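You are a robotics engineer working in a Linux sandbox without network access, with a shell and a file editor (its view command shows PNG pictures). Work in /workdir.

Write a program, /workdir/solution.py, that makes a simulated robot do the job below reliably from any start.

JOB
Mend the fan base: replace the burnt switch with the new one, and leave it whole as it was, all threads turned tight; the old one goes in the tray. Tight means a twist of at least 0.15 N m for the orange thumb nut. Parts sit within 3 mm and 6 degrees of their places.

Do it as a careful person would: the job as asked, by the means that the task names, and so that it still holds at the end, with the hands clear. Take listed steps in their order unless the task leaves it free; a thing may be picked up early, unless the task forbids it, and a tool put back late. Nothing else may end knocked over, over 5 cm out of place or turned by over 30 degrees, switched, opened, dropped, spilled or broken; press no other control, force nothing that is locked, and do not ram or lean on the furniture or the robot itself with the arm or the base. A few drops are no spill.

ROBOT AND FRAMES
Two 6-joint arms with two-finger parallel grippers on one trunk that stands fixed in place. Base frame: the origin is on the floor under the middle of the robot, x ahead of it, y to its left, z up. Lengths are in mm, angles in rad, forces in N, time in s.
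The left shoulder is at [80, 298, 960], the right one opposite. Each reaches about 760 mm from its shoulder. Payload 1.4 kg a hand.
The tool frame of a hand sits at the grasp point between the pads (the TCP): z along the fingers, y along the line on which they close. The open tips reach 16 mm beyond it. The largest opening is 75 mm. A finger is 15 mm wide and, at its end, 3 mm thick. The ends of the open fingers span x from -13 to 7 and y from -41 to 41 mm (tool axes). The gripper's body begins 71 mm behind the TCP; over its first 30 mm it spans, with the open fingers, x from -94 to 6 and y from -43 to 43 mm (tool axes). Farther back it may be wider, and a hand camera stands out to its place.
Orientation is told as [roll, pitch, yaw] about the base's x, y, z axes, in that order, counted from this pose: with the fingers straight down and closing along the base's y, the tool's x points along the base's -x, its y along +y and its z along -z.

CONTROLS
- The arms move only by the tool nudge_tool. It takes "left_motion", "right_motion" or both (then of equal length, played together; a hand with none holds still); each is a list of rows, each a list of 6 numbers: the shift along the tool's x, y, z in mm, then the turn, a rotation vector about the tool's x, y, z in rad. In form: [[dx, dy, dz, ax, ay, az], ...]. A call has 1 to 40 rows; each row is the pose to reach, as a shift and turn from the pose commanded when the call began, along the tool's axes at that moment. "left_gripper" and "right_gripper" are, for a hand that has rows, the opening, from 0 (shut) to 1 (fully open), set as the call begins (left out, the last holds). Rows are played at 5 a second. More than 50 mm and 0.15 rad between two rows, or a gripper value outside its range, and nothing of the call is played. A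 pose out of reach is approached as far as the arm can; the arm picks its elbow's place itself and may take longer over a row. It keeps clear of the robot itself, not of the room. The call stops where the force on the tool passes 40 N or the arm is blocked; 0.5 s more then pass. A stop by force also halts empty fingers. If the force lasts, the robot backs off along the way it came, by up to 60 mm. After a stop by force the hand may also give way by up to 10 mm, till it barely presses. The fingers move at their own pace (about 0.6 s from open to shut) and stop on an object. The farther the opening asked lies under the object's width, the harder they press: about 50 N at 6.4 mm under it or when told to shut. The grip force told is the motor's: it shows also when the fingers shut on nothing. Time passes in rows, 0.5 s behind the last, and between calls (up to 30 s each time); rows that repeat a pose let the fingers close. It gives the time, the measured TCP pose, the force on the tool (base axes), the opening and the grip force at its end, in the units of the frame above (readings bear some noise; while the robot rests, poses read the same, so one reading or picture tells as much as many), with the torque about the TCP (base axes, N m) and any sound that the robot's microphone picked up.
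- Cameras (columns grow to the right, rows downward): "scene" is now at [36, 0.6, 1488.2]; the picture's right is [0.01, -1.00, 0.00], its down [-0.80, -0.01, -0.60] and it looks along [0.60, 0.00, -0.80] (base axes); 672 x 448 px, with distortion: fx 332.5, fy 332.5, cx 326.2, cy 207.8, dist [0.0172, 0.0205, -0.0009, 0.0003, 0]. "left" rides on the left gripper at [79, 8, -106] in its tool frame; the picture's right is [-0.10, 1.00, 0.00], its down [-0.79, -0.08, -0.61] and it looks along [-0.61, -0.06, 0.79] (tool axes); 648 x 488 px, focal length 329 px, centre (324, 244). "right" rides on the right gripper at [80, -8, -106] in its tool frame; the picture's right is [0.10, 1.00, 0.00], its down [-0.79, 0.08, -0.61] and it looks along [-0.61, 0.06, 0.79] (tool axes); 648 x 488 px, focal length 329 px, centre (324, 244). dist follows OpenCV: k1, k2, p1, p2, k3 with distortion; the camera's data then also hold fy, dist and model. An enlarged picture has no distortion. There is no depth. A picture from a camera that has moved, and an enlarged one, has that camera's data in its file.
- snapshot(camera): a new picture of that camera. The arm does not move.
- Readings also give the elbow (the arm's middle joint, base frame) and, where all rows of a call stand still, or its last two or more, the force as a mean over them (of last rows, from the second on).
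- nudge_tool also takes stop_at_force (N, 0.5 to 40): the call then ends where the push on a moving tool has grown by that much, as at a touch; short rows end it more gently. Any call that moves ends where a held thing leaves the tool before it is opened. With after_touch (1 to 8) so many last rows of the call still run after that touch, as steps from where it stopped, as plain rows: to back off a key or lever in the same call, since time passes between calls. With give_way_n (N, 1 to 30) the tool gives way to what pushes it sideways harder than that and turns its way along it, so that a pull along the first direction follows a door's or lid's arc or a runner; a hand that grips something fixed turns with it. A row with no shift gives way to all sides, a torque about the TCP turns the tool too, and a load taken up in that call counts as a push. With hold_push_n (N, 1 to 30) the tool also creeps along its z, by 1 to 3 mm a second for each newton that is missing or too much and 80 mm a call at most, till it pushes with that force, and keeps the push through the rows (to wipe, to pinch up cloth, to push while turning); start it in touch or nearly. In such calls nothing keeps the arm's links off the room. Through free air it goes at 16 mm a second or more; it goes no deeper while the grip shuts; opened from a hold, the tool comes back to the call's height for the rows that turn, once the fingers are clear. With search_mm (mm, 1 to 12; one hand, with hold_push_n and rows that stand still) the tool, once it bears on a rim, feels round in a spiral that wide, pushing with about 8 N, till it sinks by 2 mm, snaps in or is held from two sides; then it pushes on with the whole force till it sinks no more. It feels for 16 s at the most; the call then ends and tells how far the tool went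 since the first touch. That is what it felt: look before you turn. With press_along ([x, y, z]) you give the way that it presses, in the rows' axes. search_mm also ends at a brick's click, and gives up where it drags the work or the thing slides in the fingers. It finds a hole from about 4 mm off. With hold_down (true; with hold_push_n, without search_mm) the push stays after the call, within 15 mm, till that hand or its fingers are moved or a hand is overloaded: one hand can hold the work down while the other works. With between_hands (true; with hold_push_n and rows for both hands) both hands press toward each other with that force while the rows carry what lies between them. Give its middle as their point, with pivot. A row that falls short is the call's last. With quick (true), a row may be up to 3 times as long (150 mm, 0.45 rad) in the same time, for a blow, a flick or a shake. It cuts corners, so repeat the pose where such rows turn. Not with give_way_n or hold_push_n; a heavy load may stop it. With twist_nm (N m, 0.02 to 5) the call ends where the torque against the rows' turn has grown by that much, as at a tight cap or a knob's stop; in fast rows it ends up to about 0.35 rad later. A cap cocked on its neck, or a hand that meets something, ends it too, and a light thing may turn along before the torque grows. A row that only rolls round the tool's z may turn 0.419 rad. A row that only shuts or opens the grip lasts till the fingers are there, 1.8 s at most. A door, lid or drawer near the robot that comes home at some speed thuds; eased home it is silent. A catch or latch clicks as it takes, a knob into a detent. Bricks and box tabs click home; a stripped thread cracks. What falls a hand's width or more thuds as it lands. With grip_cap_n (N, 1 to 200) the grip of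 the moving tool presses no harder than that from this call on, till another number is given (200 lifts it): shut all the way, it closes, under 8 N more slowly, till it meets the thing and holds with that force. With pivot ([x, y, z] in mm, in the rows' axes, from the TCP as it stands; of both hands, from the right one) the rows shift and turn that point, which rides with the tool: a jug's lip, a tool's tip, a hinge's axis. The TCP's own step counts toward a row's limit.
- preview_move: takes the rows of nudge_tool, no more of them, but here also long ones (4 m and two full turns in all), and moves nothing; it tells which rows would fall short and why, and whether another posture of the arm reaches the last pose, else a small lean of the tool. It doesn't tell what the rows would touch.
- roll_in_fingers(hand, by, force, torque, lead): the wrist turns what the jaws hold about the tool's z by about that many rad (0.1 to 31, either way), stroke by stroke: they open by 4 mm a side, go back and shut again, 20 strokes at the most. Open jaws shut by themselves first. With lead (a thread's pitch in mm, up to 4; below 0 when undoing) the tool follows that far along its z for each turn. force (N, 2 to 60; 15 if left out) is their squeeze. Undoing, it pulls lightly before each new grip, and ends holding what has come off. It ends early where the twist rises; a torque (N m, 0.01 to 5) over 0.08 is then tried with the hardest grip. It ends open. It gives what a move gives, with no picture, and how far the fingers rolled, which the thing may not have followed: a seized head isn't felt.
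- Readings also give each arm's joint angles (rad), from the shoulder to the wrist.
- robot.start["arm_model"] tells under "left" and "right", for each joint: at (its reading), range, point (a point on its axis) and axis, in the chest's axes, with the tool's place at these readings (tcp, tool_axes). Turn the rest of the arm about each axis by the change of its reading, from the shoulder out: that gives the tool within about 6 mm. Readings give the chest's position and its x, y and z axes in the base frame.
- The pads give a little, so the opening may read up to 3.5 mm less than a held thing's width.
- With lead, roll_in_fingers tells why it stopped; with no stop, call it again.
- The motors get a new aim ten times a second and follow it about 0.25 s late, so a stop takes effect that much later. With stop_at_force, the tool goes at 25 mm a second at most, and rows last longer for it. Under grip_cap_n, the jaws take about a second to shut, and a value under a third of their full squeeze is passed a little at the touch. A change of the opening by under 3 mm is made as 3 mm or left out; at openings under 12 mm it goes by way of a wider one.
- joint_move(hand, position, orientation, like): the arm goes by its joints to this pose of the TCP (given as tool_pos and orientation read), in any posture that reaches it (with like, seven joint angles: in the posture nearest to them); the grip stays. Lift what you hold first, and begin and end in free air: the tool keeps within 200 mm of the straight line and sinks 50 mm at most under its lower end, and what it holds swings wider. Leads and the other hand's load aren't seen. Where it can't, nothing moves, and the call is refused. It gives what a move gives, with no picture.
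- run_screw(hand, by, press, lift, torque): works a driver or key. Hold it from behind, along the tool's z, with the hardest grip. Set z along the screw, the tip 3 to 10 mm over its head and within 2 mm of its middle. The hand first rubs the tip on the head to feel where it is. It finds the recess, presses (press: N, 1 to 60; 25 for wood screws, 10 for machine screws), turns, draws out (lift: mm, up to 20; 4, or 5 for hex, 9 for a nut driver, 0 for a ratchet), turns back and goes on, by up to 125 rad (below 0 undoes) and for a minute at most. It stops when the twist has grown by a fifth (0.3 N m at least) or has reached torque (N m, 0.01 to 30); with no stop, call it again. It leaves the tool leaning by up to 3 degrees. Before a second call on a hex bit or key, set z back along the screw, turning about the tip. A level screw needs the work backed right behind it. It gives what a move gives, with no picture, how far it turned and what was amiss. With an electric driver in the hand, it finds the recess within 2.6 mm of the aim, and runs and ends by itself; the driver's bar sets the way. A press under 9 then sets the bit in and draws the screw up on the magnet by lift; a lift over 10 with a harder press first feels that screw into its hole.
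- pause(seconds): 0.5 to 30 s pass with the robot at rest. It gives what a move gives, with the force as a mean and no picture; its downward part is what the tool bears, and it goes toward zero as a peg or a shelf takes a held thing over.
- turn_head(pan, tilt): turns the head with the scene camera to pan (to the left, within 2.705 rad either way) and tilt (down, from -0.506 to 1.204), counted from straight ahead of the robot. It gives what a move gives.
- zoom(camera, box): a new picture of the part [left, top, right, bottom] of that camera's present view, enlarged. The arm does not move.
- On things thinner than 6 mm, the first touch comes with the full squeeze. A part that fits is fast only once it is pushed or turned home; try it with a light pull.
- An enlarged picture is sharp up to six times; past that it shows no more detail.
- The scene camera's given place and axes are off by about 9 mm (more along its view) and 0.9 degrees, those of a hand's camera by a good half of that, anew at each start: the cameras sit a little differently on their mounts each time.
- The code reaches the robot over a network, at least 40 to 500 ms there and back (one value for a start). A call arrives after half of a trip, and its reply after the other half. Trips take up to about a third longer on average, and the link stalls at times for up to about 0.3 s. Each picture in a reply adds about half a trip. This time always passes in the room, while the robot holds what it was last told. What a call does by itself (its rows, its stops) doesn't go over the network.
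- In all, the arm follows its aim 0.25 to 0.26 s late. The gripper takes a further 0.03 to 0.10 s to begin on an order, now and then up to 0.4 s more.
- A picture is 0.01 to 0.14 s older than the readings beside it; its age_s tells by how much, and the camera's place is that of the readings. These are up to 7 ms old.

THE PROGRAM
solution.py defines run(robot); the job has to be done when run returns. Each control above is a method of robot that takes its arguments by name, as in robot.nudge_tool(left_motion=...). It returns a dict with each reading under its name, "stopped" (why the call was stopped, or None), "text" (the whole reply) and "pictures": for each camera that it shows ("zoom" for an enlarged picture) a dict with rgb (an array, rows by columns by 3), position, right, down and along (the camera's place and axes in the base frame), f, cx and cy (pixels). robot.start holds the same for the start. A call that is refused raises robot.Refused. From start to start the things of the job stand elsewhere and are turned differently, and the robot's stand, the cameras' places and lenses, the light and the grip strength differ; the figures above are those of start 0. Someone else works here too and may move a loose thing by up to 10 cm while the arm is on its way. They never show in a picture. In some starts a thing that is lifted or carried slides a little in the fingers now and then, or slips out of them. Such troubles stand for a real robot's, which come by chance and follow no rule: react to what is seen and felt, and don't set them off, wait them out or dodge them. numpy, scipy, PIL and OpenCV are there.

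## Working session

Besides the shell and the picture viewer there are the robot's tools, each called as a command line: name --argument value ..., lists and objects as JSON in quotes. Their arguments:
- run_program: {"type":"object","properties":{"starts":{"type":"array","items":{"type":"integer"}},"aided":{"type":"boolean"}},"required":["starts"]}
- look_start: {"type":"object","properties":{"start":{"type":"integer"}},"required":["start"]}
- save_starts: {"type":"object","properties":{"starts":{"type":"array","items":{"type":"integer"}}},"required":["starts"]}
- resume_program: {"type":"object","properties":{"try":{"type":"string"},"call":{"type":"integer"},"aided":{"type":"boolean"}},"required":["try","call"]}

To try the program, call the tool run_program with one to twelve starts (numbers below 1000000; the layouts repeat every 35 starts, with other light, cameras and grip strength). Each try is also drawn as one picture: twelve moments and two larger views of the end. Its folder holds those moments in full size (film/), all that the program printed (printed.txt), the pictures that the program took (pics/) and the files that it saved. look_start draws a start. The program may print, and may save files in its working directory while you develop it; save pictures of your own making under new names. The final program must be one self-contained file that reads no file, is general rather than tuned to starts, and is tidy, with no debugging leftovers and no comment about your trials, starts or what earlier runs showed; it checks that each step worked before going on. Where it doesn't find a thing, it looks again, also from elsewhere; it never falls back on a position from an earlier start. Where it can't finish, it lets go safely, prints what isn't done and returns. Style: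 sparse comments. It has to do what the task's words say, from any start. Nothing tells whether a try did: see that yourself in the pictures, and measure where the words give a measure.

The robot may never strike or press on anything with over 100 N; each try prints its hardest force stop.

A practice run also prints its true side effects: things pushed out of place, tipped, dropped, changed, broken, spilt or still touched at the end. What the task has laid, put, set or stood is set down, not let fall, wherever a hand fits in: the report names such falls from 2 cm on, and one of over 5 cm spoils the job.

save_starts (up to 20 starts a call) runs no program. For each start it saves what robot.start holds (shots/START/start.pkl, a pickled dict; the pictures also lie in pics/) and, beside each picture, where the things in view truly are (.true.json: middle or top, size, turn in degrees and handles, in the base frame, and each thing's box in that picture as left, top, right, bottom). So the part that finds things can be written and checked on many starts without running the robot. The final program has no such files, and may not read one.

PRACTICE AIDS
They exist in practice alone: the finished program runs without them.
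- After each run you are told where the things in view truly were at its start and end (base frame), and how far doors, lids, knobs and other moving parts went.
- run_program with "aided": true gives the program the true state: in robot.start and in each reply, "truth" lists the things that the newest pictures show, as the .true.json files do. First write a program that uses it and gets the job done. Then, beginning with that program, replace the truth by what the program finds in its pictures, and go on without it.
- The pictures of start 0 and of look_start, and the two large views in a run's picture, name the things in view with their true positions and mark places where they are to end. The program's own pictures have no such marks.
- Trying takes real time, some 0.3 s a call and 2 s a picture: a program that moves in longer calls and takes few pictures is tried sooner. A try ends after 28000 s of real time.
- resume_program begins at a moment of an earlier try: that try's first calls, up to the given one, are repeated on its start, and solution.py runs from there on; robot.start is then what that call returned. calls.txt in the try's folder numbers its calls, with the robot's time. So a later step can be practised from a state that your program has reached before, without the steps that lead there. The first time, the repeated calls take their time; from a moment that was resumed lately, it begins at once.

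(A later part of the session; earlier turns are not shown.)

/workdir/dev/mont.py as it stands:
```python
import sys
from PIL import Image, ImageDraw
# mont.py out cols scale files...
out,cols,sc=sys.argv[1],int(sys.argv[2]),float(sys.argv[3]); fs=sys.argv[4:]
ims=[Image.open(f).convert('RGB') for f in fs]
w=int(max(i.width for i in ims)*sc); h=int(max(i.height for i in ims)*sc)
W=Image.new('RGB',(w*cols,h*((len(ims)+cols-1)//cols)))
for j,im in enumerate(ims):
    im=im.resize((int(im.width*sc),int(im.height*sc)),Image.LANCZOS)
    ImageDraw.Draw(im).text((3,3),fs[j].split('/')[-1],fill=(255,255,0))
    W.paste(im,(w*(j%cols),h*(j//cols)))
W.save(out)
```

```bash
cd /workdir && cat src/i_hands.py
```

```text
# ---------------------------------------------------------------- handling parts

def loose_at(thing, sigmas):
    """The covariance of a thing's pose, from sigmas along and about the room's axes through its middle."""
    return spread_about(inv(thing.pose) @ shift(*thing.middle), sigmas)


class Hands:
    """Finds, takes, carries and puts down parts, with one arm at a time."""

    def __init__(self, room):
        self.room = room
        self.searched = None

    def load(self, arm):
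        return next((part for part in self.room.parts if part.arm is arm), None)

    def travel(self, arm, goal, opening=None):
        part, skin = self.load(arm), hand_skin(arm.hand, max(arm.width, opening or 0))
        if part:
            skin = np.r_[skin, apply(part.in_hand, part.skin)]
        terrain = self.room.terrain()
        path, tight = route(arm, terrain, goal, skin), terrain.gaps(goal[None], skin, 18)[0] < 0
        arm.trim, arm.aim = np.zeros(6), goal
        arm.follow(path[:1] + path + path[-1:] + ([] if tight else [goal]), opening, rest=1, step=22, turn=0.14)
        if tight:
            trace('tight spot', arm.pose, goal)  # DEV
            self.orient(arm)
            arm.creep(goal)

    def rest(self, arm):
        if not arm.resting:
            self.travel(arm, arm.pose_at(Q_REST))
            arm.resting = True

    def use(self, arm):
        """Gets the other arm out of the way; an arm's first task is to see how it stands to the base."""
        room = self.room
        for other in room.arms:
            if other is not arm:
                self.rest(other)
        if arm.fixed_at is None:
            tool, _ = vantage(room, arm, apply(room.base.pose, [0, 0, 80]), 250, [room.base] + room.parts)
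            if tool is not None:
                self.travel(arm, tool, 75)
                if not self.orient(arm):
                    raise Trouble(f'the {arm.hand} hand does not see the base')

    # ------------------------------------------------------------ looking

    def orient(self, arm, view=None):
        base = self.room.base
        return arm.sight(view or arm.picture(), base.shape, base.pose, self.room.blockers(base)) is not None

    def hidden(self, arm, part):
        solids, eye = self.room.solids([part]) + self.room.trunk()[:1], apply(arm.pose, arm.mount[:3, 3])
        return behind(solids, eye, apply(part.pose, part.skin)).mean() > 0.6

    def found(self, part, T, doubt):
        level = self.room.lying(part, T)
        part.pose, part.lost, part.doubt = T if level is None else level, False, doubt
        self.room.note_seat(part)

    def spot(self, view, part, close_up, doubt):
        """Looks for a part in a picture, and in enlarged parts of it."""
        room, self.searched = self.room, view
        if not part.small and room.find_moved(view, part):
            self.found(part, part.pose, doubt)
            return True
        for at in room.hints(view, part)[:3] if part.small or not view.hand else []:
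            T = room.recognise(close_up([at], 1.8 * part.shape.radius), part, at)
            if T is not None:
                self.found(part, room.borne(part, T, view.cam[:3, 3]), doubt)
                return True
        return False

    def look_for(self, arm, part):
        view = arm.picture()
        self.orient(arm, view)
        return self.spot(view, part, arm.close_up, 4)

    def look_at(self, point, part):
        """Looks for a part round a point, with the hand that gets the better view."""
        views = [(arm, *vantage(self.room, arm, point, 190 if part.small else 280, [part])) for arm in self.room.arms]
        arm, tool, _ = min(views, key=lambda view: view[2])
        if tool is None:
            return False
        self.use(arm)
        self.travel(arm, tool, 75)
        return self.look_for(arm, part)

    def search(self, part):
        """Looks for a part with the hand that is out, then with the head, then in the places that the head cannot see."""
        room = self.room
        if any(self.look_for(arm, part) for arm in room.arms if not arm.resting):
            return
        for arm in room.arms:
            self.rest(arm)
        view = room.face(room.base.middle if part.pose is None else part.middle)
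        if self.spot(view, part, room.scene, 7):
            if part.small:
                self.look_at(part.middle, part)
            return
        hints, places, tried = room.hints(view, part)[:4], room.unseen(view, part, room.places(part)), []
        while len(tried) < 20:
            point = next((P for P in [*hints, *places] if all(np.linalg.norm(P - other) > 30 for other in tried)), None)
            if point is None:
                break
            tried.append(point)
            if self.look_at(point, part):
                return
            places = room.unseen(self.searched, part, places)
            hints += room.hints(self.searched, part)[:1] if part.colour != 'dark' else []
        raise Trouble(f'the {part.name} is not to be found')

    def locate(self, arm, part, within):
        """Sees just where a part lies that is expected within so many mm; False if this hand does not see it at all."""
        room = self.room
        self.orient(arm)
        view = arm.close_up(apply(part.pose, part.shape.corners), 8 + 2.5 * within)
        level, turn = room.lying(part, part.pose, 2 * DEG, 1) is not None, min(within / part.shape.radius, 0.12)
        loose = loose_at(part, [within, within] + ([0.3, .004, .004] if level else [within, turn, turn]) + [turn])
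        others = room.obstacles(view, part)
        T = arm.sight(view, part.shape, part.pose, placed(others, view.cam), loose, lambda fit: part.matches(view, fit, others))
        if T is None:
            part.lost = not self.look_for(arm, part)
        else:
            T = view.cam @ part.right_way(view, inv(view.cam) @ T, others)
            level = room.lying(part, T, 4 * DEG, 3)
            part.pose, part.doubt, part.lost = T if level is None else level, 4, False
            trace('located', part.name, part.pose)  # DEV
            room.note_seat(part)
        return not part.lost

    def confirm(self, arm, part, within):
        """Sees where a part has been left, from elsewhere if need be."""
        if not self.locate(arm, part, within):
            self.search(part)

    def locate_tray(self, arm):
        """Sees just where the tray stands, and gives how it has moved."""
        room, tray, before = self.room, self.room.tray, self.room.tray.pose
        view = arm.picture()
        T = arm.sight(view, tray.shape, tray.pose, room.blockers(tray), loose_at(tray, [5, 5, 1, .004, .004, .04]))
        if T is not None:
            tray.pose = raised(levelled(T), room.table - T[2, 3])
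            return tray.pose @ inv(before)
        if not room.find_moved(view, tray):
            self.rest(arm)
            room.find_tray(room.face(tray.middle))
        raise Trouble('the tray is not where it was')

    def measure(self, part):
        """Sees how a part sits in the fingers."""
        arm = part.arm
        view = arm.close_up(apply(arm.pose @ part.in_hand, part.shape.corners), 10)
        others = self.room.obstacles(view, part)

        def fit_near(held, slide, turn):
            spread = spread_about(inv(held) @ shift(z=8), [slide, 0.4, slide, .012, turn, .012])
            return track(view, part.shape, inv(arm.mount) @ held, spread, others)

        fit = fit_near(part.in_hand, 1.5, 0.06)
        if not part.matches(view, fit, others):
            fit = fit_near(part.in_hand, 4.5, 0.18)
        if fit.share < 0.45 and not part.small:
            swung = [shift(z=8) @ pose(ry(angle)) @ shift(z=2) @ part.in_hand for angle in span(80 * DEG, 20 * DEG)]
            far = max((fit_near(held, 7, 0.1) for held in swung), key=lambda fit: fit.share * fit.count)
            fit = far if far.share > max(0.45, fit.share + 0.15) else fit
        trace('measure', part, view, fit)  # DEV
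        seen = part.matches(view, fit, others)
        if seen:
            part.in_hand = arm.mount @ part.right_way(view, fit.T, others)
        return seen

    def observe(self, part):
        """Sees how a held part stands to the base."""
        oriented = self.orient(part.arm)
        self.measure(part)
        if part.slid:
            raise Trouble(f'the {part.name} has slid in the fingers')
        if not oriented or part is self.room.cover:
            self.observe_from_above(part)

    def observe_from_above(self, part):
        """The same with the head's camera, for a part that hides the base from the hand's."""
        room, T = self.room, part.arm.pose @ part.in_hand
        if not room.frame.inside(room.frame.pixel(T[:3, 3]), 90):
            room.face(room.base.middle)
        view = room.scene(np.r_[apply(T, part.shape.corners), apply(room.base.pose, room.base.shape.corners)], 10)
        room.register(view)
        back = inv(view.cam)
        for sigmas in ([2.5, 2.5, 1.5], [8, 8, 8]):
            spread = spread_about(inv(T) @ shift(*T[:3, 3]), sigmas + [.008, .008, .02])
            fit = track(view, part.shape, back @ T, spread, placed(room.robot_solids(), back))
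            trace('above', part, view, fit)  # DEV
            if fit.count > 30 and fit.share > 0.45:
                part.arm.amend((view.cam @ fit.T - T)[:3, 3])
                part.in_hand = inv(part.arm.pose) @ view.cam @ fit.T
                return

    # ------------------------------------------------------------ taking and letting go

    def headroom(self, part, tool):
        """How far the tool has to rise for its tips to be over the part."""
        return apply(part.pose, part.shape.corners)[:, 2].max() - apply(tool, [1, 0, 16])[2] + 4

    def check_grip(self, arm, part, width):
        if not -4.5 < arm.width - width < 1.3:
            raise Trouble(f'the fingers missed the {part.name}')

    def between_pads(self, arm, part, T):
        """A part's pose in the tool frame, once the pads have shut on it at T."""
        held = inv(arm.pose) @ T
        line = held[1, :3]
        axis = unit(line * [1, 1, 0] + [0, 0, round(line[2])]) if part in self.room.nuts else unit(np.round(line))
        R = held[:3, :3] if line @ axis < np.cos(14 * DEG) else swing(held[:3, :3] @ axis, Y_AXIS) @ held[:3, :3]
        pads, across = apply(inv(held), [1, 0, 11]), part.shape.corners @ R[1]
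        return pose(R, [1, 0, 11] - R @ pads + Y_AXIS * (R[1] @ pads - (across.min() + across.max()) / 2))

    def hold(self, arm, part, in_hand, width):
        part.arm, part.width, part.seated, part.lost = arm, width, False, False
        part.in_hand = part.as_gripped = in_hand

    def take(self, part, arm, grip, width, opening):
        """Picks a part up; False if it lies so far from where it was thought that the grip has to be chosen anew."""
        self.use(arm)
        planned, seated = part.pose, part.seated
        over = self.headroom(part, planned @ grip)
        self.travel(arm, raised(planned @ grip, over + 22), opening)
        for height, within in ((over, part.doubt), (0, 2)):
            # Should a blind grip fail, the part has to be looked at anew.
            part.lost = not seated and self.hidden(arm, part)
            if not (self.orient(arm) if seated or part.lost else self.locate(arm, part, within)):
                raise Trouble(f'the {part.name} is not to be seen from the hand')
            moved, turned_by = gap(planned, part.pose)
            if moved > 7 or turned_by > 7 * DEG or part.seated != seated:
                return False
            arm.aim = part.pose @ grip
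            arm.settle(raised(arm.aim, height), 1.2 if height else 0.7, 9 if height else over)
        arm.shut(part.squeeze)
        self.check_grip(arm, part, width)
        held = self.between_pads(arm, part, part.pose)
        if not arm.pull(32):
            raise Trouble(f'the {part.name} does not come loose')
        self.hold(arm, part, held, width)
        arm.follow([raised(arm.aim, part.lift)], rest=1, step=8)
        self.measure(part)
        return True

    def drag(self, part, arm, tool, way):
        """Presses lightly on a part with the shut fingers and slides it along."""
        self.use(arm)
        self.travel(arm, raised(tool, 30), 0)
        self.orient(arm)
        arm.aim = raised(tool, 6)
        arm.settle(arm.aim, 1.5, 24)
        end = shift(*way) @ arm.sink(arm.aim, 22, 6)
        for _ in range(2):
            arm.follow([end], rest=1, step=3)
            arm.steer(end, [1, 1, 0, 0, 0, 0])
        part.pose = shift(*way) @ part.pose
        arm.follow([raised(arm.pose, 55)], rest=1, step=8)
        arm.open(75)

    def let_go(self, part):
        arm = part.arm
        arm.relax()
        part.pose = arm.pose @ part.in_hand
        arm.open(part.opening(part.width))
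        part.arm = None
        arm.follow([raised(arm.pose, self.headroom(part, arm.pose) + 12)], rest=1, step=8)

    def put_down(self, part, target, in_tray=False):
        arm, room = part.arm, self.room
        self.travel(arm, raised(target, 45 if in_tray else 25) @ inv(part.in_hand))
        slack = 9 if self.orient(arm) or in_tray else 17
        self.measure(part)
        if in_tray:
            target = self.locate_tray(arm) @ target
        arm.aim = target @ inv(part.in_hand)
        if not np.isfinite(ease(arm, room.terrain(), raised(arm.aim, 6)[None], part.opening(part.width), 20)[0]):
            raise Trouble(f'the {part.name} has slid in the fingers')
        arm.settle(raised(arm.aim, 8), 2)
        arm.sink(raised(arm.aim, 8), 30, 4)
        if arm.force[2] < 4 or (arm.pose @ part.in_hand)[2, 3] > target[2, 3] + slack:
            raise Trouble(f'the {part.name} did not meet the table where expected')
        self.let_go(part)
        level = room.lying(part, part.pose, 25 * DEG)
        part.pose = part.pose if level is None else level
        self.confirm(arm, part, 3)

    def let_down(self, part):
        """Lowers a part by feel until something bears it, and lets go."""
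        arm = part.arm
        arm.sink(arm.pose, arm.pose[2, 3] - self.room.table, 6, 4)
        if arm.force[2] < 6:
            raise Trouble(f'nothing bears the {part.name}')
        self.let_go(part)

    def recover(self):
        """Gets the hand that is out into free air; notes if it has lost what it held, and lets go of what is fast."""
        for arm in self.room.arms:
            part = self.load(arm)
            if arm.resting:
                continue
            if arm.aim is not None:
                arm.shunned.append(arm.aim)
            try:
                if part:
                    arm.shut(part.squeeze)
                if part and abs(arm.width - part.width) > 5:
                    part.width = arm.width
                    if arm.width < 10 or not part.small or not self.measure(part):
                        part.pose, part.arm, part.lost = arm.pose @ part.in_hand, None, True
                if not self.load(arm):
                    arm.open(min(75, max(arm.width + 10, 30)))
                if arm.pose[2, 3] > self.room.table + 170:
                    continue
                if arm.pull(32):
                    arm.follow([raised(arm.pose, 20)], rest=1, step=8)
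                elif self.load(arm):
                    self.let_go(part)
                    part.lost = True
            except (Trouble, self.room.robot.Refused) as trouble:
                print(trouble)
```

```bash
cd /workdir && P=runs/049_start208/pics; python dev/mont.py /tmp/m208.png 3 0.8 $P/197_left.png $P/219_zoom.png $P/227_left.png $P/231_scene.png $P/232_zoom.png $P/233_zoom.png $P/236_left.png $P/238_left.png $P/240_left.png
```

```text
(no output)
```

```bash
cd /workdir && cat src/g_room.py
```

```text
# ---------------------------------------------------------------- what is where

CELL = 2.
MAP_X, MAP_Y = np.arange(60, 860, CELL), np.arange(-820, 820, CELL)


def cells(P):
    """The map's cells under some points."""
    i, j = np.round((P[..., 0] - MAP_X[0]) / CELL).astype(int), np.round((P[..., 1] - MAP_Y[0]) / CELL).astype(int)
    return np.clip(i, 0, len(MAP_X) - 1), np.clip(j, 0, len(MAP_Y) - 1)


def footprint(solids):
    mask = np.zeros((len(MAP_X), len(MAP_Y)), np.uint8)
    for s in solids:
        corners = np.round((s.corners[:, 1::-1] - [MAP_Y[0], MAP_X[0]]) / CELL)
        cv2.fillConvexPoly(mask, cv2.convexHull(corners.astype(np.int32)), 1)
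    return mask > 0


def blobs(mask, least=4):
    """The middles and areas of a mask's patches, the largest first."""
    _, _, stats, middles = cv2.connectedComponentsWithStats(mask.astype(np.uint8))
    return sorted([(m, s[4]) for m, s in zip(middles[1:], stats[1:]) if s[4] >= least], key=lambda b: -b[1])


def patches(mask, least, thinnest=4):
    """The separate parts of a mask on the map that have at least that area."""
    labels, _ = ndimage.label(ndimage.binary_opening(mask, iterations=thinnest) if thinnest else mask)
    return [labels == k for k in np.flatnonzero(np.bincount(labels.ravel()) * CELL ** 2 >= least) if k]


def slab(P, height):
    """An upright solid over level points."""
    corners = cv2.approxPolyDP(cv2.convexHull(P[:, :2].astype(np.float32)), 2, True)[:, 0]
    return Solid([(x, y, P[0, 2] + z) for x, y in corners for z in (0, height)])


class Terrain:
    """The height of the table and of what stands on it."""

    def __init__(self, table, solids):
        self.widened = {}
        self.heights = np.full((len(MAP_X), len(MAP_Y)), table, np.float32)
        for s in solids:
            i, j = np.nonzero(footprint([s]))
            roof = s.planes[s.planes[:, 2] > 0.1]
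            z = (-(np.c_[MAP_X[i], MAP_Y[j]] @ roof[:, :2].T + roof[:, 3]) / roof[:, 2]).min(1)
            self.heights[i, j] = np.maximum(self.heights[i, j], np.minimum(z, s.corners[:, 2].max()))

    def above(self, P, margin):
        """How high points are over all that is within the margin sideways."""
        if margin not in self.widened:
            disc = cv2.getStructuringElement(cv2.MORPH_ELLIPSE, (2 * round(margin / CELL) + 1,) * 2)
            self.widened[margin] = cv2.dilate(self.heights, disc)
        return P[..., 2] - self.widened[margin][cells(P)]

    def gaps(self, poses, skin, margin):
        """The same for the lowest point of a skin, at each of many poses."""
        chunks = np.array_split(poses, 1 + len(poses) * len(skin) // 500000)
        return np.concatenate([self.above(skin @ T[:, :3, :3].transpose(0, 2, 1) + T[:, None, :3, 3], margin).min(1) for T in chunks])


class Room:
    """Keeps track of the things, by the head's camera and the hands'."""

    def __init__(self, robot):
        self.robot = robot
        self.arms = [Arm(robot, hand) for hand in SIDE]
        self.head = np.eye(4)
        self.frame = None
        self.table = shoulder('left')[2]
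        self.bare = self.top = self.field = np.zeros((len(MAP_X), len(MAP_Y)), bool)
        self.base, self.tray = Thing('fan base', housing_shape()), Thing('tray', tray_shape())
        self.leaflet = Thing('leaflet', leaflet_shape())
        self.clutter = []
        self.nuts = [Nut('near thumb nut'), Nut('far thumb nut')]
        self.cover, self.battery = make_cover(), make_battery()
        self.burnt = make_switch('burnt switch', switch_shape('dark', 'dark', 'dark'), 'dark')
        self.new = make_switch('new switch', switch_shape('blue', 'grey', 'red'), 'blue')
        self.new.seated, self.new.lost = False, True

    @property
    def parts(self):
        return self.nuts + [self.cover, self.battery, self.burnt, self.new]

    def standing(self, but=()):
        """The things whose places are known and that no hand holds."""
        loose = [p for p in self.parts if p.arm is None and not p.lost]
        return [t for t in [self.base, self.tray, self.leaflet] + self.clutter + loose if t not in but]

    def solids(self, but=()):
        return [s for thing in self.standing(but) for s in thing.solids]

    def trunk(self):
        """The robot's fixed parts, which the room's frame misses by as much as it misses the arms."""
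        errors = [arm.error[6:] for arm in self.arms if arm.fixed_at is not None]
        return placed(TRUNK, shift(*0.7 * np.mean(errors or [np.zeros(3)], 0)))

    def fences(self):
        return [] if self.base.pose is None else placed(LINING + [BACK_WALL], self.base.pose)

    def terrain(self, but=()):
        return Terrain(self.table, self.solids(but) + self.trunk() + self.fences())

    def blockers(self, thing=None):
        """What may hide a thing."""
        held = [s for p in self.parts if p.arm and p is not thing for s in placed(p.shape.solids, p.arm.pose @ p.in_hand)]
        return self.solids([thing]) + held

    def robot_solids(self):
        return TRUNK[:1] + TRUNK[2:] + [s for arm in self.arms for s in arm_solids(arm.hand, arm.pose)]

    def support(self, eye, ray, height, solids):
        """The first point on a ray that is no higher than height over the table or anything on it."""
        reach = min([s.entry(eye, ray[None], height)[0] for s in solids] + [(self.table + height - eye[2]) / min(ray[2], -1e-3)])
        return eye + reach * ray

    # ------------------------------------------------------------ the head's camera

    def scene(self, around=None, margin=20):
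        if around is None:
            view = self.frame = View(self.robot.snapshot(camera='scene')['pictures']['scene'])
        else:
            view = View(self.robot.zoom(camera='scene', box=self.frame.box(around, margin))['pictures']['zoom'], self.frame)
        view.cam = view.told @ self.head
        return view

    def face(self, point):
        eye = self.frame.cam[:3, 3]
        down = np.arctan2(eye[2] - point[2], np.hypot(*point[:2]) - np.hypot(*eye[:2]))
        self.robot.turn_head(pan=float(np.arctan2(point[1], point[0])), tilt=float(np.clip(down - 0.1, 0.5, 1.1)))
        view = self.scene()
        if self.top.any():
            self.register(view)
        return view

    def set_base(self, T):
        self.base.pose, self.table = T, T[2, 3]
        for nut, (x, y) in zip(self.nuts, STUDS):
            nut.home = T @ shift(x, y, 80)
        self.cover.home = T @ shift(z=80)
        self.battery.home = T @ shift(z=63)
        self.burnt.home = self.new.home = T @ SOCKET
        for part in self.parts:
            if part.seated:
                part.pose = part.home

    def base_in(self, view, sigmas):
        """The base's fit in a picture of the head's camera, which may be off by the sigmas."""
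        T, back = inv(view.cam) @ self.base.pose, inv(view.cam)
        spread = spread_about(inv(T), sigmas) + np.diag(np.square([2, 2, 2, 1e-3, 1e-3, sigmas[3]]))
        return track(view, self.base.shape, T, spread, placed(self.blockers(self.base) + self.robot_solids(), back))

    def register(self, view):
        """Corrects the head's camera by the base, if the picture shows it."""
        fit = self.base_in(view, [3, 3, 3, .008, .008, .008])
        trace('register', fit.share, fit.count, (view.cam @ fit.T - self.base.pose)[:3, 3].round(1))  # DEV
        if fit.share > 0.6 and fit.count > 60:
            view.cam = self.base.pose @ inv(fit.T)
            self.head = inv(view.told) @ view.cam

    def spot_base(self, view):
        """Looks for the base by its two thumb nuts."""
        best = (60, None)
        orange = [uv for uv, _ in blobs(view.tint('orange') > 0, 12)[:6]]
        across = np.subtract(STUDS[1], STUDS[0])
        for first, second in itertools.permutations(orange, 2):
            eye = view.cam[:3, 3]
            a, b = view.on_plane([first, second], eye[2] - 1) - eye
            depth = np.linalg.norm(across) / np.linalg.norm(b - a)
            yaw = np.arctan2(*(b - a)[1::-1]) - np.arctan2(across[1], across[0])
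            T = pose(rz(yaw), eye + depth * (a + b) / 2 - 88 * UP)
            if 400 < depth < 900 and T[:2, 0] @ T[:2, 3] > 0:
                self.set_base(T)
                fit = self.base_in(view, [3, 3, 12, .012, .012, .012])
                if fit.share > 0.45 and fit.count > best[0]:
                    best = (fit.count, levelled(view.cam @ fit.T))
        if best[1] is not None:
            self.set_base(best[1])
        return best[1] is not None

    def find_base(self):
        for pan in (None, 0., 0.6, -0.6, 1.2, -1.2):
            if pan is not None:
                self.robot.turn_head(pan=pan, tilt=0.9)
            if not self.spot_base(self.scene()) or not self.spot_base(self.face(self.base.pose[:3, 3])):
                continue
            view = self.scene(apply(self.base.pose, self.base.shape.corners))
            fit = self.base_in(view, [4, 4, 8, .012, .012, .012])
            if fit.share > 0.45:
                view.cam = pose(swing((view.cam @ fit.T)[:3, 2], UP) @ view.cam[:3, :3], view.cam[:3, 3])
                self.head = inv(view.told) @ view.cam
                self.set_base(levelled(view.cam @ fit.T))
                return
        raise Trouble('the fan base is not to be seen')

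    def shelf_in(self, view):
        """The robot's shelf, if its edge is in a hand's picture; it is too near for its known place to tell what it hides."""
        shelf = self.trunk()[0]
        front, _, top = shelf.corners.max(0)
        if view.cam[0, 3] > front + 6:
            return []
        edge, at = Edges().line(-80 * Y_AXIS, 80 * Y_AXIS, n=240), shift(front, view.cam[1, 3], top)
        moves = at @ grid_moves(np.arange(-20, 6, 0.1), turns=span(0.03, 0.006))
        tries = inv(view.cam) @ moves
        inside = view.inside(view.project(edge.P @ tries[:, :3, :3].transpose(0, 2, 1) + tries[:, None, :3, 3])).sum(1)
        scores = score_poses(view, edge, tries, 3.) * len(edge.P) / (inside + 8)
        trace('shelf', round(float(scores.max()), 2), (moves[scores.argmax()] - at)[0, 3].round(1))  # DEV
        return [shelf.at(moves[scores.argmax()] @ inv(at))] if scores.max() > 0.15 else []

    def obstacles(self, view, thing):
        """What may hide a thing from a view, in its camera's frame."""
        return placed(self.blockers(thing) + (self.shelf_in(view) if view.hand else self.robot_solids()), inv(view.cam))

    def search_table(self, view, thing, tries, blur):
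        """Finds a thing that stands upright near one of the poses, by its rim."""
        back, others = inv(view.cam), self.obstacles(view, thing)
        scores = score_poses(view, thing.shape.rim.thinned(60), back @ tries, blur)
        best, least = (0.5, None), 60 if view.hand else 20
        for _ in range(4):
            T = tries[scores.argmax()]
            fit = track(view, thing.shape, back @ T, np.diag(np.square([5, 5, 2.5, .01, .01, .04])), others)
            score = fit.share + 0.2 * likeness(view, thing.shape, fit.T, others)
            if fit.count > least and score > best[0]:
                best = (score, levelled(view.cam @ fit.T))
            scores[np.linalg.norm(tries[:, :2, 3] - T[:2, 3], axis=1) < 15] = 0
        trace('search', thing, *best, view)  # DEV
        if best[1] is not None:
            thing.pose = raised(best[1], tries[0, 2, 3] - best[1][2, 3])
        return best[1] is not None

    def find_moved(self, view, thing):
        """Finds a large thing on the table round the place where it was."""
        height, turns = self.table - thing.shape.corners[:, 2].min(), heading(thing.pose) + np.arange(-18, 18) * 5 * DEG
        around = shift(*thing.pose[:2, 3], height) @ grid_moves(span(130, 5), span(130, 5), turns=turns)
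        room_left = ndimage.distance_transform_edt(self.field & ~footprint(self.base.solids)) * CELL
        tries = around[room_left[cells(around[:, :3, 3])] > 30]
        return len(tries) > 0 and self.search_table(view, thing, tries, round(max(1.5, 2.5 * view.f / gap(view.cam, thing.pose)[0]), 1))

    def find_tray(self, view):
        for uv, _ in blobs(view.tint('red') > 0, 100)[:3]:
            at = view.on_plane(uv, self.table + 15) - 15 * UP
            tries = shift(*at) @ grid_moves(span(48, 4), span(48, 4), turns=np.arange(0, np.pi, 5 * DEG))
            if np.linalg.norm(at[:2]) < 900 and self.search_table(view, self.tray, tries, 1.5):
                return True
        return False

    def find_leaflet(self, view):
        tries = self.base.pose @ grid_moves(np.arange(180, 420, 7), span(240, 7), turns=span(0.45, 0.03))
        if not self.search_table(view, self.leaflet, tries, 1.5):
            self.leaflet.pose = None
            self.add_clutter(block(60, 350, 0, 265, (230, 0)).at(self.base.pose))

    def add_clutter(self, solid):
        self.clutter.append(Thing('obstacle', Shape([(solid, None)], 9), np.eye(4)))

    def map_table(self, view):
        """Marks the bare table, its top and the field where it may go on out of sight; other patches are low obstacles."""
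        P = np.dstack(np.meshgrid(MAP_X, MAP_Y, [self.table], indexing='ij')).reshape(len(MAP_X), -1, 3)
        uv = view.pixel(P).astype(np.float32)
        hidden = view.mask(self.solids([self.new]) + self.robot_solids(), 2).astype(np.uint8)
        seen = view.inside(uv) & (cv2.remap(hidden, uv, None, cv2.INTER_NEAREST) == 0)
        r, g, b = (cv2.remap(np.ascontiguousarray(c), uv, None, cv2.INTER_LINEAR) for c in view.channels)
        away = np.linalg.norm(P - self.base.pose[:3, 3], axis=2)
        warm, green, light = (x - np.median(x[seen & (away < 260)]) for x in (ratio(r, b), ratio(g, r), np.log(g + 5)))
        bare = seen & (np.abs(warm) < 0.07) & (np.abs(green) < 0.05) & (np.abs(light) < 0.65)
        bare = np.any([patch for patch in patches(bare, 800) if (away[patch] < 420).sum() > 200], 0)
        self.top = footprint([slab(P[bare], 1)])
        self.field = self.top | (~seen & (ndimage.distance_transform_edt(~self.top) * CELL < 130))
        self.bare = ndimage.binary_fill_holes(bare)
        for hole in patches(self.bare & ~bare, 2200, 0):
            self.bare &= ~hole
        self.bare &= ~footprint(self.fences())
        wood = seen & (warm > 0.14) & (light > -0.8) & (green < 0) & ndimage.binary_dilation(self.top, iterations=4)
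        for patch in patches(wood, 400, 2):
            if patch.sum() * CELL ** 2 < 12000:
                self.add_clutter(slab(view.on_plane(view.pixel(P[patch]), self.table + 5) - 5 * UP, 11.5))
        for patch in patches(seen & (green > 0.1) & ~self.top, 8000):
            self.add_clutter(slab(P[patch], 100))

    def survey(self):
        self.find_base()
        self.clutter = []
        view = self.scene()
        self.find_leaflet(view)
        if not self.find_tray(view):
            sides = (self.face(apply(self.base.pose, [0, y, 0])) for y in (-400, 400))
            if not any(self.find_tray(side) for side in sides):
                raise Trouble('the tray is not to be seen')
            view = self.face(self.base.middle)
        self.map_table(view)

    # ------------------------------------------------------------ loose parts

    def hints(self, view, part):
        """Points where a part may lie, by patches of its colour that nothing known accounts for."""
        others = self.solids([part])
        alike = [s for t in self.standing([part]) for s, c in zip(t.solids, t.shape.colours) if c in (part.colour, 'grey') or t is self.leaflet]
        robot = self.shelf_in(view) + placed(view.hand, view.cam) if view.hand else self.robot_solids()[part.colour != 'dark':]
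        mask = (view.tint(part.colour) > 0) & ~view.mask(alike + robot, 1 if part.colour != 'dark' else 3)
        uv = np.dstack(np.meshgrid(np.arange(view.w), np.arange(view.h)))
        mask &= (self.field | footprint(others))[cells(view.on_plane(uv, self.table + 10))] | view.mask(self.base.solids)
        if part.colour == 'dark':
            mask = ndimage.binary_opening(mask, iterations=1 if part.small else 2)
        seat = apply(part.home, part.shape.middle)
        found = [(0, seat)] if not part.small and np.linalg.norm((part.middle - seat)[:2]) < 60 else []
        for middle, area in blobs(mask)[:40]:
            at = self.support(view.cam[:3, 3], view.cam[:3, :3] @ view.rays(middle), 8 if part.small else 15, others)
            size = area * (apply(inv(view.cam), at)[2] / view.f / part.shape.radius) ** 2
            if 0.08 < size < 6:
                away = 0 if part.pose is None else np.linalg.norm((at - part.middle)[:2])
                found.append((abs(np.log(size / 1.3)) + away / 100, at))
        return [at for _, at in sorted(found, key=lambda pair: pair[0])]

    def places(self, part):
        """Points where a part could lie, the nearest to its last place first."""
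        P = np.dstack(np.meshgrid(MAP_X[::10], MAP_Y[::10], [0.], indexing='ij')).reshape(-1, 3)
        terrain = self.terrain([part])
        P[:, 2] = -terrain.above(P, 0) + 8
        P = P[self.field[cells(P)] & (P[:, 2] < self.table + 50) & (terrain.above(P, 6) > -6)]
        last = self.base.middle if part.pose is None else part.middle
        P = P if part.pose is None or last[2] > self.table + 100 else np.r_[[last], P]
        return P[np.argsort(np.linalg.norm((P - last)[:, :2], axis=1))]

    def unseen(self, view, part, P):
        """Those of some points that a picture does not show well."""
        Pc = apply(inv(view.cam), P)
        near = (Pc[:, 2] < 400) & view.inside(view.project(Pc), 50) if view.hand else True
        return P[~(near & view.shows(Pc, self.obstacles(view, part)))]

    def recognise(self, view, part, at):
        """The pose of a part that lies about at a point, whichever way up; None if it is not there."""
        eye, shape, others = view.cam[:3, 3], part.shape, self.obstacles(view, part)
        low = self.support(eye, at - eye, 8, [])
        # A part that lies beside something may seem to lie on it.
        beside = part.small and np.linalg.norm(low - at) > 6 and not behind(self.solids([part]), eye, low[None])[0]
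        like, fit = part.best_fit(view, [at, low] if beside else [at], others)
        if fit.share < 0.75 and like > 0.15:
            like, fit = part.best_fit(view, [apply(view.cam @ fit.T, shape.middle)], others, [(like, fit)])
        corners = apply(fit.T, shape.corners)
        whole = not part.small or (view.inside(view.project(corners), -3).all() and max(fit.share, view.shows(corners, others).mean()) > 0.7)
        sure = whole and fit.count > (20 if part.small else 60) and fit.share > (0.5 if part in self.nuts or not part.small else 0.4)
        if not sure or like < (0.25 if part.colour == 'dark' else 0.45 if fit.share < 0.7 else 0.14):
            trace('recognise', part, view, 0, None, like, fit.share)  # DEV
            return None
        T = view.cam @ part.right_way(view, fit.T, others)
        trace('recognise', part, view, 0, T, like, fit.share)  # DEV
        return T if part.pose is None else part.nearest_twin(T, part.pose)

    def borne(self, part, T, eye):
        """A pose seen from a point, moved along the line of sight to the table or a nut's stud if that is near."""
        middle, level = apply(T, part.shape.middle), self.lying(part, T, slack=12)
        ray = unit(middle - eye)
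        if level is not None:
            along = (apply(level, part.shape.middle) - middle)[2] / ray[2]
        else:
            off = (part.home[:3, 3] - middle)[:2]
            along = off @ ray[:2] / (ray[:2] @ ray[:2] + 0.03) * (part in self.nuts and np.linalg.norm(off) < 9)
        return shift(*np.clip(along, -15, 15) * ray) @ T

    def note_seat(self, part):
        """Notes whether a part is in its seat, or a nut on its stud, by where it was seen."""
        if part in self.nuts:
            off = part.middle - apply(part.home, part.shape.middle)
            part.seated = np.linalg.norm(off[:2]) < 4.5 and -4 < off[2] < 11 and abs(part.pose[2, 2]) > np.cos(25 * DEG)
            part.turns = np.clip(off[2] / PITCH, 0, THREAD)
        else:
            off = untwist(inv(part.home) @ part.nearest_twin(part.pose, part.home))
            # The housing's rim makes a seated cover look larger, and so nearer; the battery has play in its carrier.
            high, askew = (5, 2.5 * DEG) if part is self.cover else (2.5, 4 * DEG)
            aside = 4.5 if part is self.battery else 2.5
            part.seated = np.linalg.norm(off[:2]) < aside and -5 < off[2] < high and np.linalg.norm(off[3:]) < askew
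        if part.seated:
            part.pose = part.home

    def out_of_the_way(self, part):
        taken = self.base.solids + [s for other in self.parts if other is not part for s in other.reserved]
        return not (footprint(part.solids) & footprint(taken)).any()

    def in_tray(self, part):
        """Whether a part lies in the tray."""
        return part.arm is None and not part.lost and (np.abs(apply(inv(self.tray.pose), part.middle)) < (52, 38, 26)).all()

    def lying(self, part, T, within=10 * DEG, slack=9.):
        """The pose at rest on the table, or on the floor of the base or the tray, that is close to T, if there is one."""
        middle = apply(T, part.shape.middle)
        floor = self.support(middle + 30 * UP, -UP, 0, self.base.solids + self.tray.solids)[2] if part.small else self.table
        for rest in part.rests if floor < self.table + 25 else []:
            own = -rest[2, :3]
            if part.twins > 2 and abs(own[2]) < 0.5:
                own = -unit(T[2, :3] * [1, 1, 1e-6])
            down, height = T[:3, :3] @ own, apply(rest, part.shape.middle)[2]
            if -down[2] > np.cos(within) and abs(middle[2] - floor - height) < slack:
                R = swing(down, -UP) @ T[:3, :3]
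                return pose(R, np.r_[middle[:2], floor + height] - R @ part.shape.middle)
        return None
```

View /tmp/m208.png

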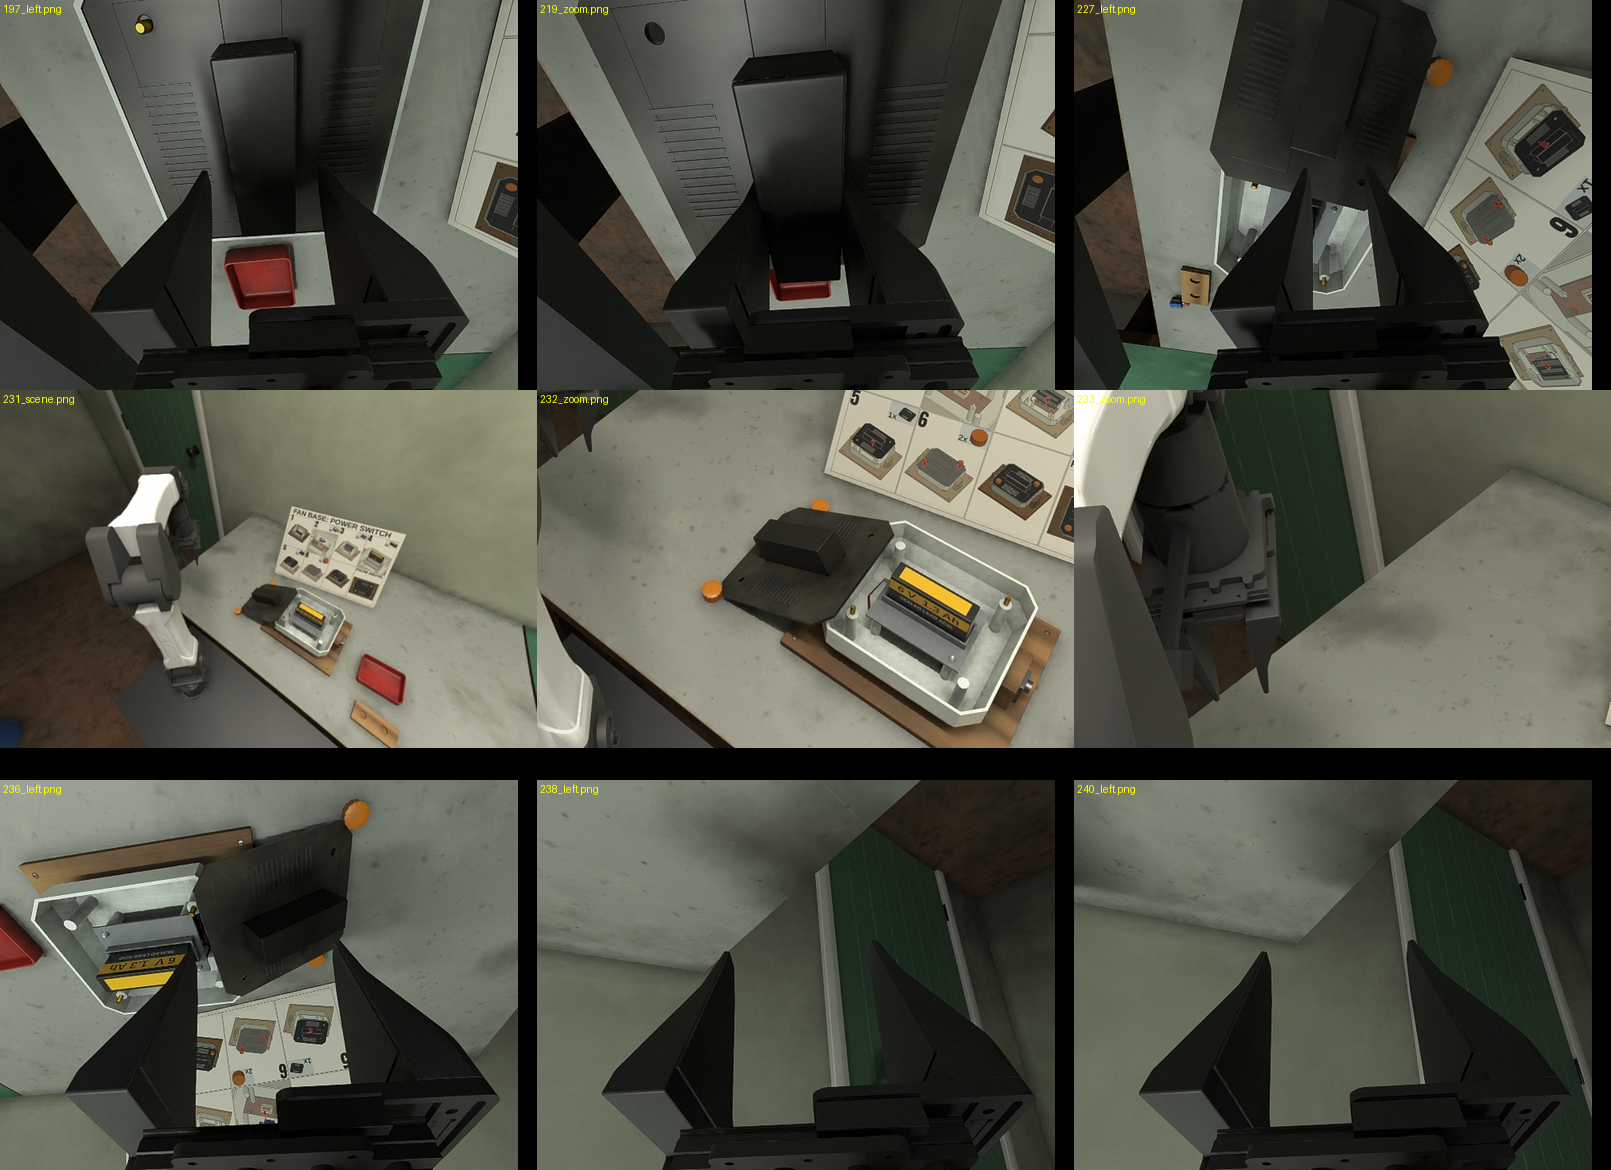

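```bash
cd /workdir && cat src/e_parts.py
```

```text
# ---------------------------------------------------------------- the things

STUDS = [(-56., 68.), (56., -68.)]
SOCKET = pose(rz(-np.pi / 2), (0, -4, 39))
X_AXIS, Y_AXIS = np.eye(3)[:2]
PITCH, THREAD = 1., 6.


def housing_shape():
    outer, inner = outline(90, 100, 80, 20), outline(86.8, 96.8, 80, 18.4)
    solids = walls(outer, inner, 62) + [block(90, 100, 12, 22.5, cut=20), block(105, 135, 0, 12), block(23, 54, 22, 30.7),
                                        block(9, 12.5, 30, 39, (0, -4)), post(4.8, 30, 50, (0, 19))]
    marks = Edges().loop(outer, 1, 'pale').loop(inner, -1, 'pale').loop(outline(105, 135, 12), 1, 'orange', 8)
    marks.loop(outline(23, 54, 30.7), -1, 'pale', 6).loop(outline(9.05, 12.55, 39, at=(0, -4)), 1, step=2)
    for x in (1, -1):
        solids.append(block(22, 16, 12, 66, (0, 116 * x)))
        for y in (1, -1):
            solids += [post(5.8, 22, 76, (56 * x, 68 * y)), post(5.4, 22, 66 if x == y else 60, (33 * x, 46 * y))]
            marks.ring(np.array([56 * x, 68 * y, 76]), 6, 1, 'pale', 12)
    return Shape([(s, None) for s in solids] + [(prism(2.95, 76, 88.7, at, 0.6, 12), 'orange') for at in STUDS], 2, marks)


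# Thickens the housing's wall for planning, so that it cannot slip between the points that stand for a hand.
LINING = walls(outline(88, 98, 80, 19), outline(82, 92, 80, 16), 62)
# The hands keep out of the space behind the leaflet, where the table meets the wall.
BACK_WALL = block(200, 900, 0, 900, (590, 0))


def switch_shape(body, top, button):
    """The origin is under the middle of the body, x along the button, with the plug below."""
    along = pose(ry(np.pi / 2), (0, 0, 8))
    plug = Solid(np.r_[outline(8.2, 4.1, 0.5), outline(8.2, 4.1, -5.7), outline(7.1, 3, -7.1)])
    return Shape([(block(11, 8, 0, 16), body), (block(10.15, 8.2, 12.2, 16.3, (1.15, 0)), top), (plug, 'dark'),
                  (prism(4.55, 15.3, 23.2, bevel=0.8).at(along), button), (prism(2.1, 10, 16, n=8).at(along), top)], 1.5)


def cover_shape():
    marks = Edges()
    for x, y in STUDS:
        marks.ring(np.array([x, y, 0]), 4.5, 0, n=12)
    rim = Edges().loop(outline(85.5, 95.5, 0, 17.7), 1, 'dark', 6)
    return Shape([(block(85.5, 95.5, -4, 0, cut=17.7), 'dark'), (block(18.5, 56, -1, 41), 'dark')], 4, marks, rim)


def battery_shape():
    """The battery in its carrier. They are moved as one, by the walls of the carrier's pocket."""
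    pieces = [(block(12, 48.5, 0, 52), 'dark'), (block(8.1, 40, 51, 52.2), 'orange'), (block(12.1, 47.5, 30.2, 47.3), 'orange'),
              (block(42, 58, -3, 0), 'grey'), (block(15.3, 52, -1, 11), 'grey')]
    marks = Edges().ring(np.array([33, 46, 0]), 3.8, 0, n=12).ring(np.array([-33, -46, 0]), 3.8, 0, n=12)
    rim = Edges().loop(outline(42, 58, 0), 0, 'grey', 8).loop(outline(8.1, 40, 52.2), 1, 'orange')
    return Shape(pieces, 3.5, marks, rim)


def tray_shape():
    rim = outline(60.3, 45.5, 28, 7)
    solids = walls(rim, outline(55, 40, 28, 6), 28) + [block(56, 41, 0, 4, cut=6)]
    return Shape([(s, None) for s in solids], 4, Edges().loop(rim, 1, 'red'))


def leaflet_shape():
    a, b, c, d = [-96, 210, 2], [-96, -210, 2], [55, -210, 265], [55, 210, 265]
    marks = Edges().line(a, b, UP, n=24).line(b, c, Y_AXIS, n=16).line(c, d, -UP, n=24).line(d, a, -Y_AXIS, n=16)
    return Shape([(Solid([a, b, c, d, [97, 210, 0], [97, -210, 0]]), None)], 4, marks)


class Thing:
    """Something in the room; pose is where it was last seen or put."""

    def __init__(self, name, shape, at=None):
        self.name, self.shape, self.pose = name, shape, at

    @property
    def solids(self):
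        return [] if self.pose is None else placed(self.shape.solids, self.pose)

    @property
    def middle(self):
        return apply(self.pose, self.shape.middle)


class Part(Thing):
    """A thing that is carried.

    downs: the directions that may point down when it lies. holds: for each way of gripping it, the point between
    the pads, the line on which they close, the width there and how far ahead of the TCP that point lies.
    twins: how many turns about its z look alike. lift: how far it goes straight up from its seat.
    mouths: the heights over its seat at which it has to fit over or into something. push: the force that seats it."""

    def __init__(self, name, shape, colour, downs, holds, squeeze, lift, mouths, push, twins=1, step=10 * DEG):
        super().__init__(name, shape)
        self.colour, self.twins, self.step = colour, twins, step
        self.squeeze, self.lift, self.mouths, self.push = squeeze, lift, mouths, push
        self.small = shape.radius < 30
        self.skin = np.concatenate([s.skin(6 if self.small else 16) for s in shape.solids])
        self.home = self.arm = self.in_hand = self.as_gripped = self.width = None
        self.reserved = []
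        self.seated, self.lost, self.doubt, self.turns, self.stopovers = True, False, 4., 0., 0
        self.rests, self.slack = zip(*[self.resting(unit(down)) for down in downs])
        self.attitudes = [self.all_round(rest[:3, :3]) for rest in self.rests]
        self.ring = round(2 * np.pi / step)
        grips, widths = [], []
        for point, axis, width, ahead in holds:
            for y in (axis, -axis):
                for angle in np.arange(self.ring) * step:
                    z = rot(y * angle) @ (X_AXIS if y[2] else -UP)
                    R = np.c_[np.cross(y, z), y, z]
                    grips.append(pose(R, point - R @ [1, 0, ahead]))
                    widths.append(width)
        self.grips, self.widths = np.array(grips), np.array(widths)
        self.usable = np.array([clearance(apply(G, hand_skin('left', self.opening(w))), shape.solids, 5) > 1
                                for G, w in zip(grips, widths)])

    @property
    def slid(self):
        """Whether a large part has moved so far in the fingers that it may swing."""
        moved, turned_by = gap(inv(self.as_gripped), inv(self.in_hand))
        return not self.small and (moved > 13 or turned_by > 20 * DEG)

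    def all_round(self, R):
        alike = self.twins if abs(R[2, 2]) > 0.99 else 1
        return [rz(yaw) @ R for yaw in np.arange(0, 2 * np.pi / alike - 1e-3, (15 if self.small else 10) * DEG)]

    def opening(self, width):
        return min(75., width + (14 if self.small else 22))

    def resting(self, down):
        """Its pose when it lies on the face nearest to down, and how far off that it may be let go."""
        hull = Solid(self.shape.corners)
        normal = hull.planes[(hull.planes[:, :3] @ down).argmax(), :3]
        R = swing(normal, -UP)
        centre = max(self.shape.solids, key=lambda s: np.ptp(s.corners, axis=0).prod()).middle
        P = (self.shape.corners - centre) @ R.T
        height = -P[:, 2].min()
        foot = ConvexHull(P[P[:, 2] < 0.4 - height, :2])
        return pose(R, height * UP - R @ centre), 0.55 * np.arctan2(-foot.equations[:, 2].max(), height)

    def slack_at(self, T):
        return self.slack[np.argmax([rest[2, :3] @ T[2, :3] for rest in self.rests])]

    def matches(self, view, fit, blockers):
        """Whether a fit shows this part."""
        if fit.count < 20 or fit.share < (0.3 if self.small else 0.25):
            return False
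        like = likeness(view, self.shape, fit.T, blockers)
        trace('matches', self, fit, like)  # DEV
        if self.colour == 'dark':
            return like + fit.share > 0.6 or (fit.share > 0.55 and fit.count > 60)
        if self.colour == 'orange' and like > 0 and fit.share > 0.42:
            # A highlight may wash out the whole face.
            return True
        return like + fit.share > (0.68 if self.colour == 'orange' else 0.75) or (fit.share > 0.6 and fit.count > 30)

    def best_fit(self, view, points, blockers, rivals=()):
        """The likeness and the fit of the pose that best explains the picture round one of the points."""
        back, shape, found = inv(view.cam), self.shape, list(rivals)
        sigmas = [1.5, 1.5, 5, .15, .15, .12] if self.small else [5, 5, 20, .12, .12, .08]
        for at, attitudes in itertools.product(points, self.attitudes):
            tries = [back @ pose(R, at - R @ shape.middle) for R in attitudes]
            for T in likely_poses(view, shape, tries, blockers, 2 if self.small else 4):
                middle = apply(T, shape.middle)
                fit = track(view, shape, T, spread_about(inv(T) @ pose(swing(UP, unit(middle)), middle), sigmas), blockers)
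                found.append((likeness(view, shape, fit.T, blockers), fit))
        return max(found, key=lambda pair: pair[0] + 0.9 * pair[1].share)

    def right_way(self, view, T, blockers):
        return T

    def nearest_twin(self, T, like):
        return min((T @ pose(rz(2 * np.pi * k / self.twins)) for k in range(self.twins)), key=lambda W: gap(W, like)[1])


def make_switch(name, shape, colour):
    holds = [((0, 0, 9.5), Y_AXIS, 16, 12.5), ((6.1, 0, 8), X_AXIS, 34, 12.5), ((0, 0, 4.6), UP, 23.3, 12.5)]
    return Part(name, shape, colour, [-UP, Y_AXIS, -Y_AXIS, UP, -X_AXIS], holds, 40, 45, [7.1], 33, step=5 * DEG)


class Nut(Part):
    def __init__(self, name):
        holds = [((0, 0, 7.5), rz(a) @ X_AXIS, 25.5, 13.5) for a in (0, 60 * DEG, 120 * DEG)] + [((0, 0, 7.5), UP, 15, 8.)]
        shape, side = Shape([(prism(12.55, 0.5, 13.8, n=24), 'orange')], 2, rough=0.3), rz(97.5 * DEG) @ X_AXIS
        super().__init__(name, shape, 'orange', [-UP, UP, side], holds, 40, 30, [8.7], 4, 12, 5 * DEG)
        self.attitudes = [self.all_round(rx(angle * DEG)) for angle in (0, 90, 20, 45, 65)]

    def right_way(self, view, T, blockers):
        """Its pose in the camera's frame, turned over if need be: the ends look alike but for the hole in the underside."""
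        facing = unit(inv(T)[:3, 3] - self.shape.middle)[2]
        x, y = np.meshgrid(span(8, 0.5), span(8, 0.5))
        face, r = apply(T, np.dstack([x, y, 0 * x + (13.8 if facing > 0 else 0.5)])), np.hypot(x, y)
        light = 8 - view.sample('dark', view.project(face))
        hole = np.percentile(light[r < 3], 25) / np.percentile(light[(r > 5.5) & (r < 8)], 25)
        trace('hole', self, facing, hole)  # DEV
        if abs(facing) < 0.25 or not view.shows(face[r < 4], blockers).all() or (hole < 0.72) == (facing < 0):
            return T
        return T @ shift(*self.shape.middle) @ pose(rx(np.pi)) @ shift(*-self.shape.middle)


def make_cover():
    return Part('cover', cover_shape(), 'dark', [-UP], [((0, 0, 25), X_AXIS, 37, 0.)], 40, 58, [39.2, 12.7], 8, 2)


def make_battery():
    return Part('battery', battery_shape(), 'dark', [-UP], [((0, 0, 22), X_AXIS, 30.6, -4.)], 40, 40, [6], 8, 2)
```

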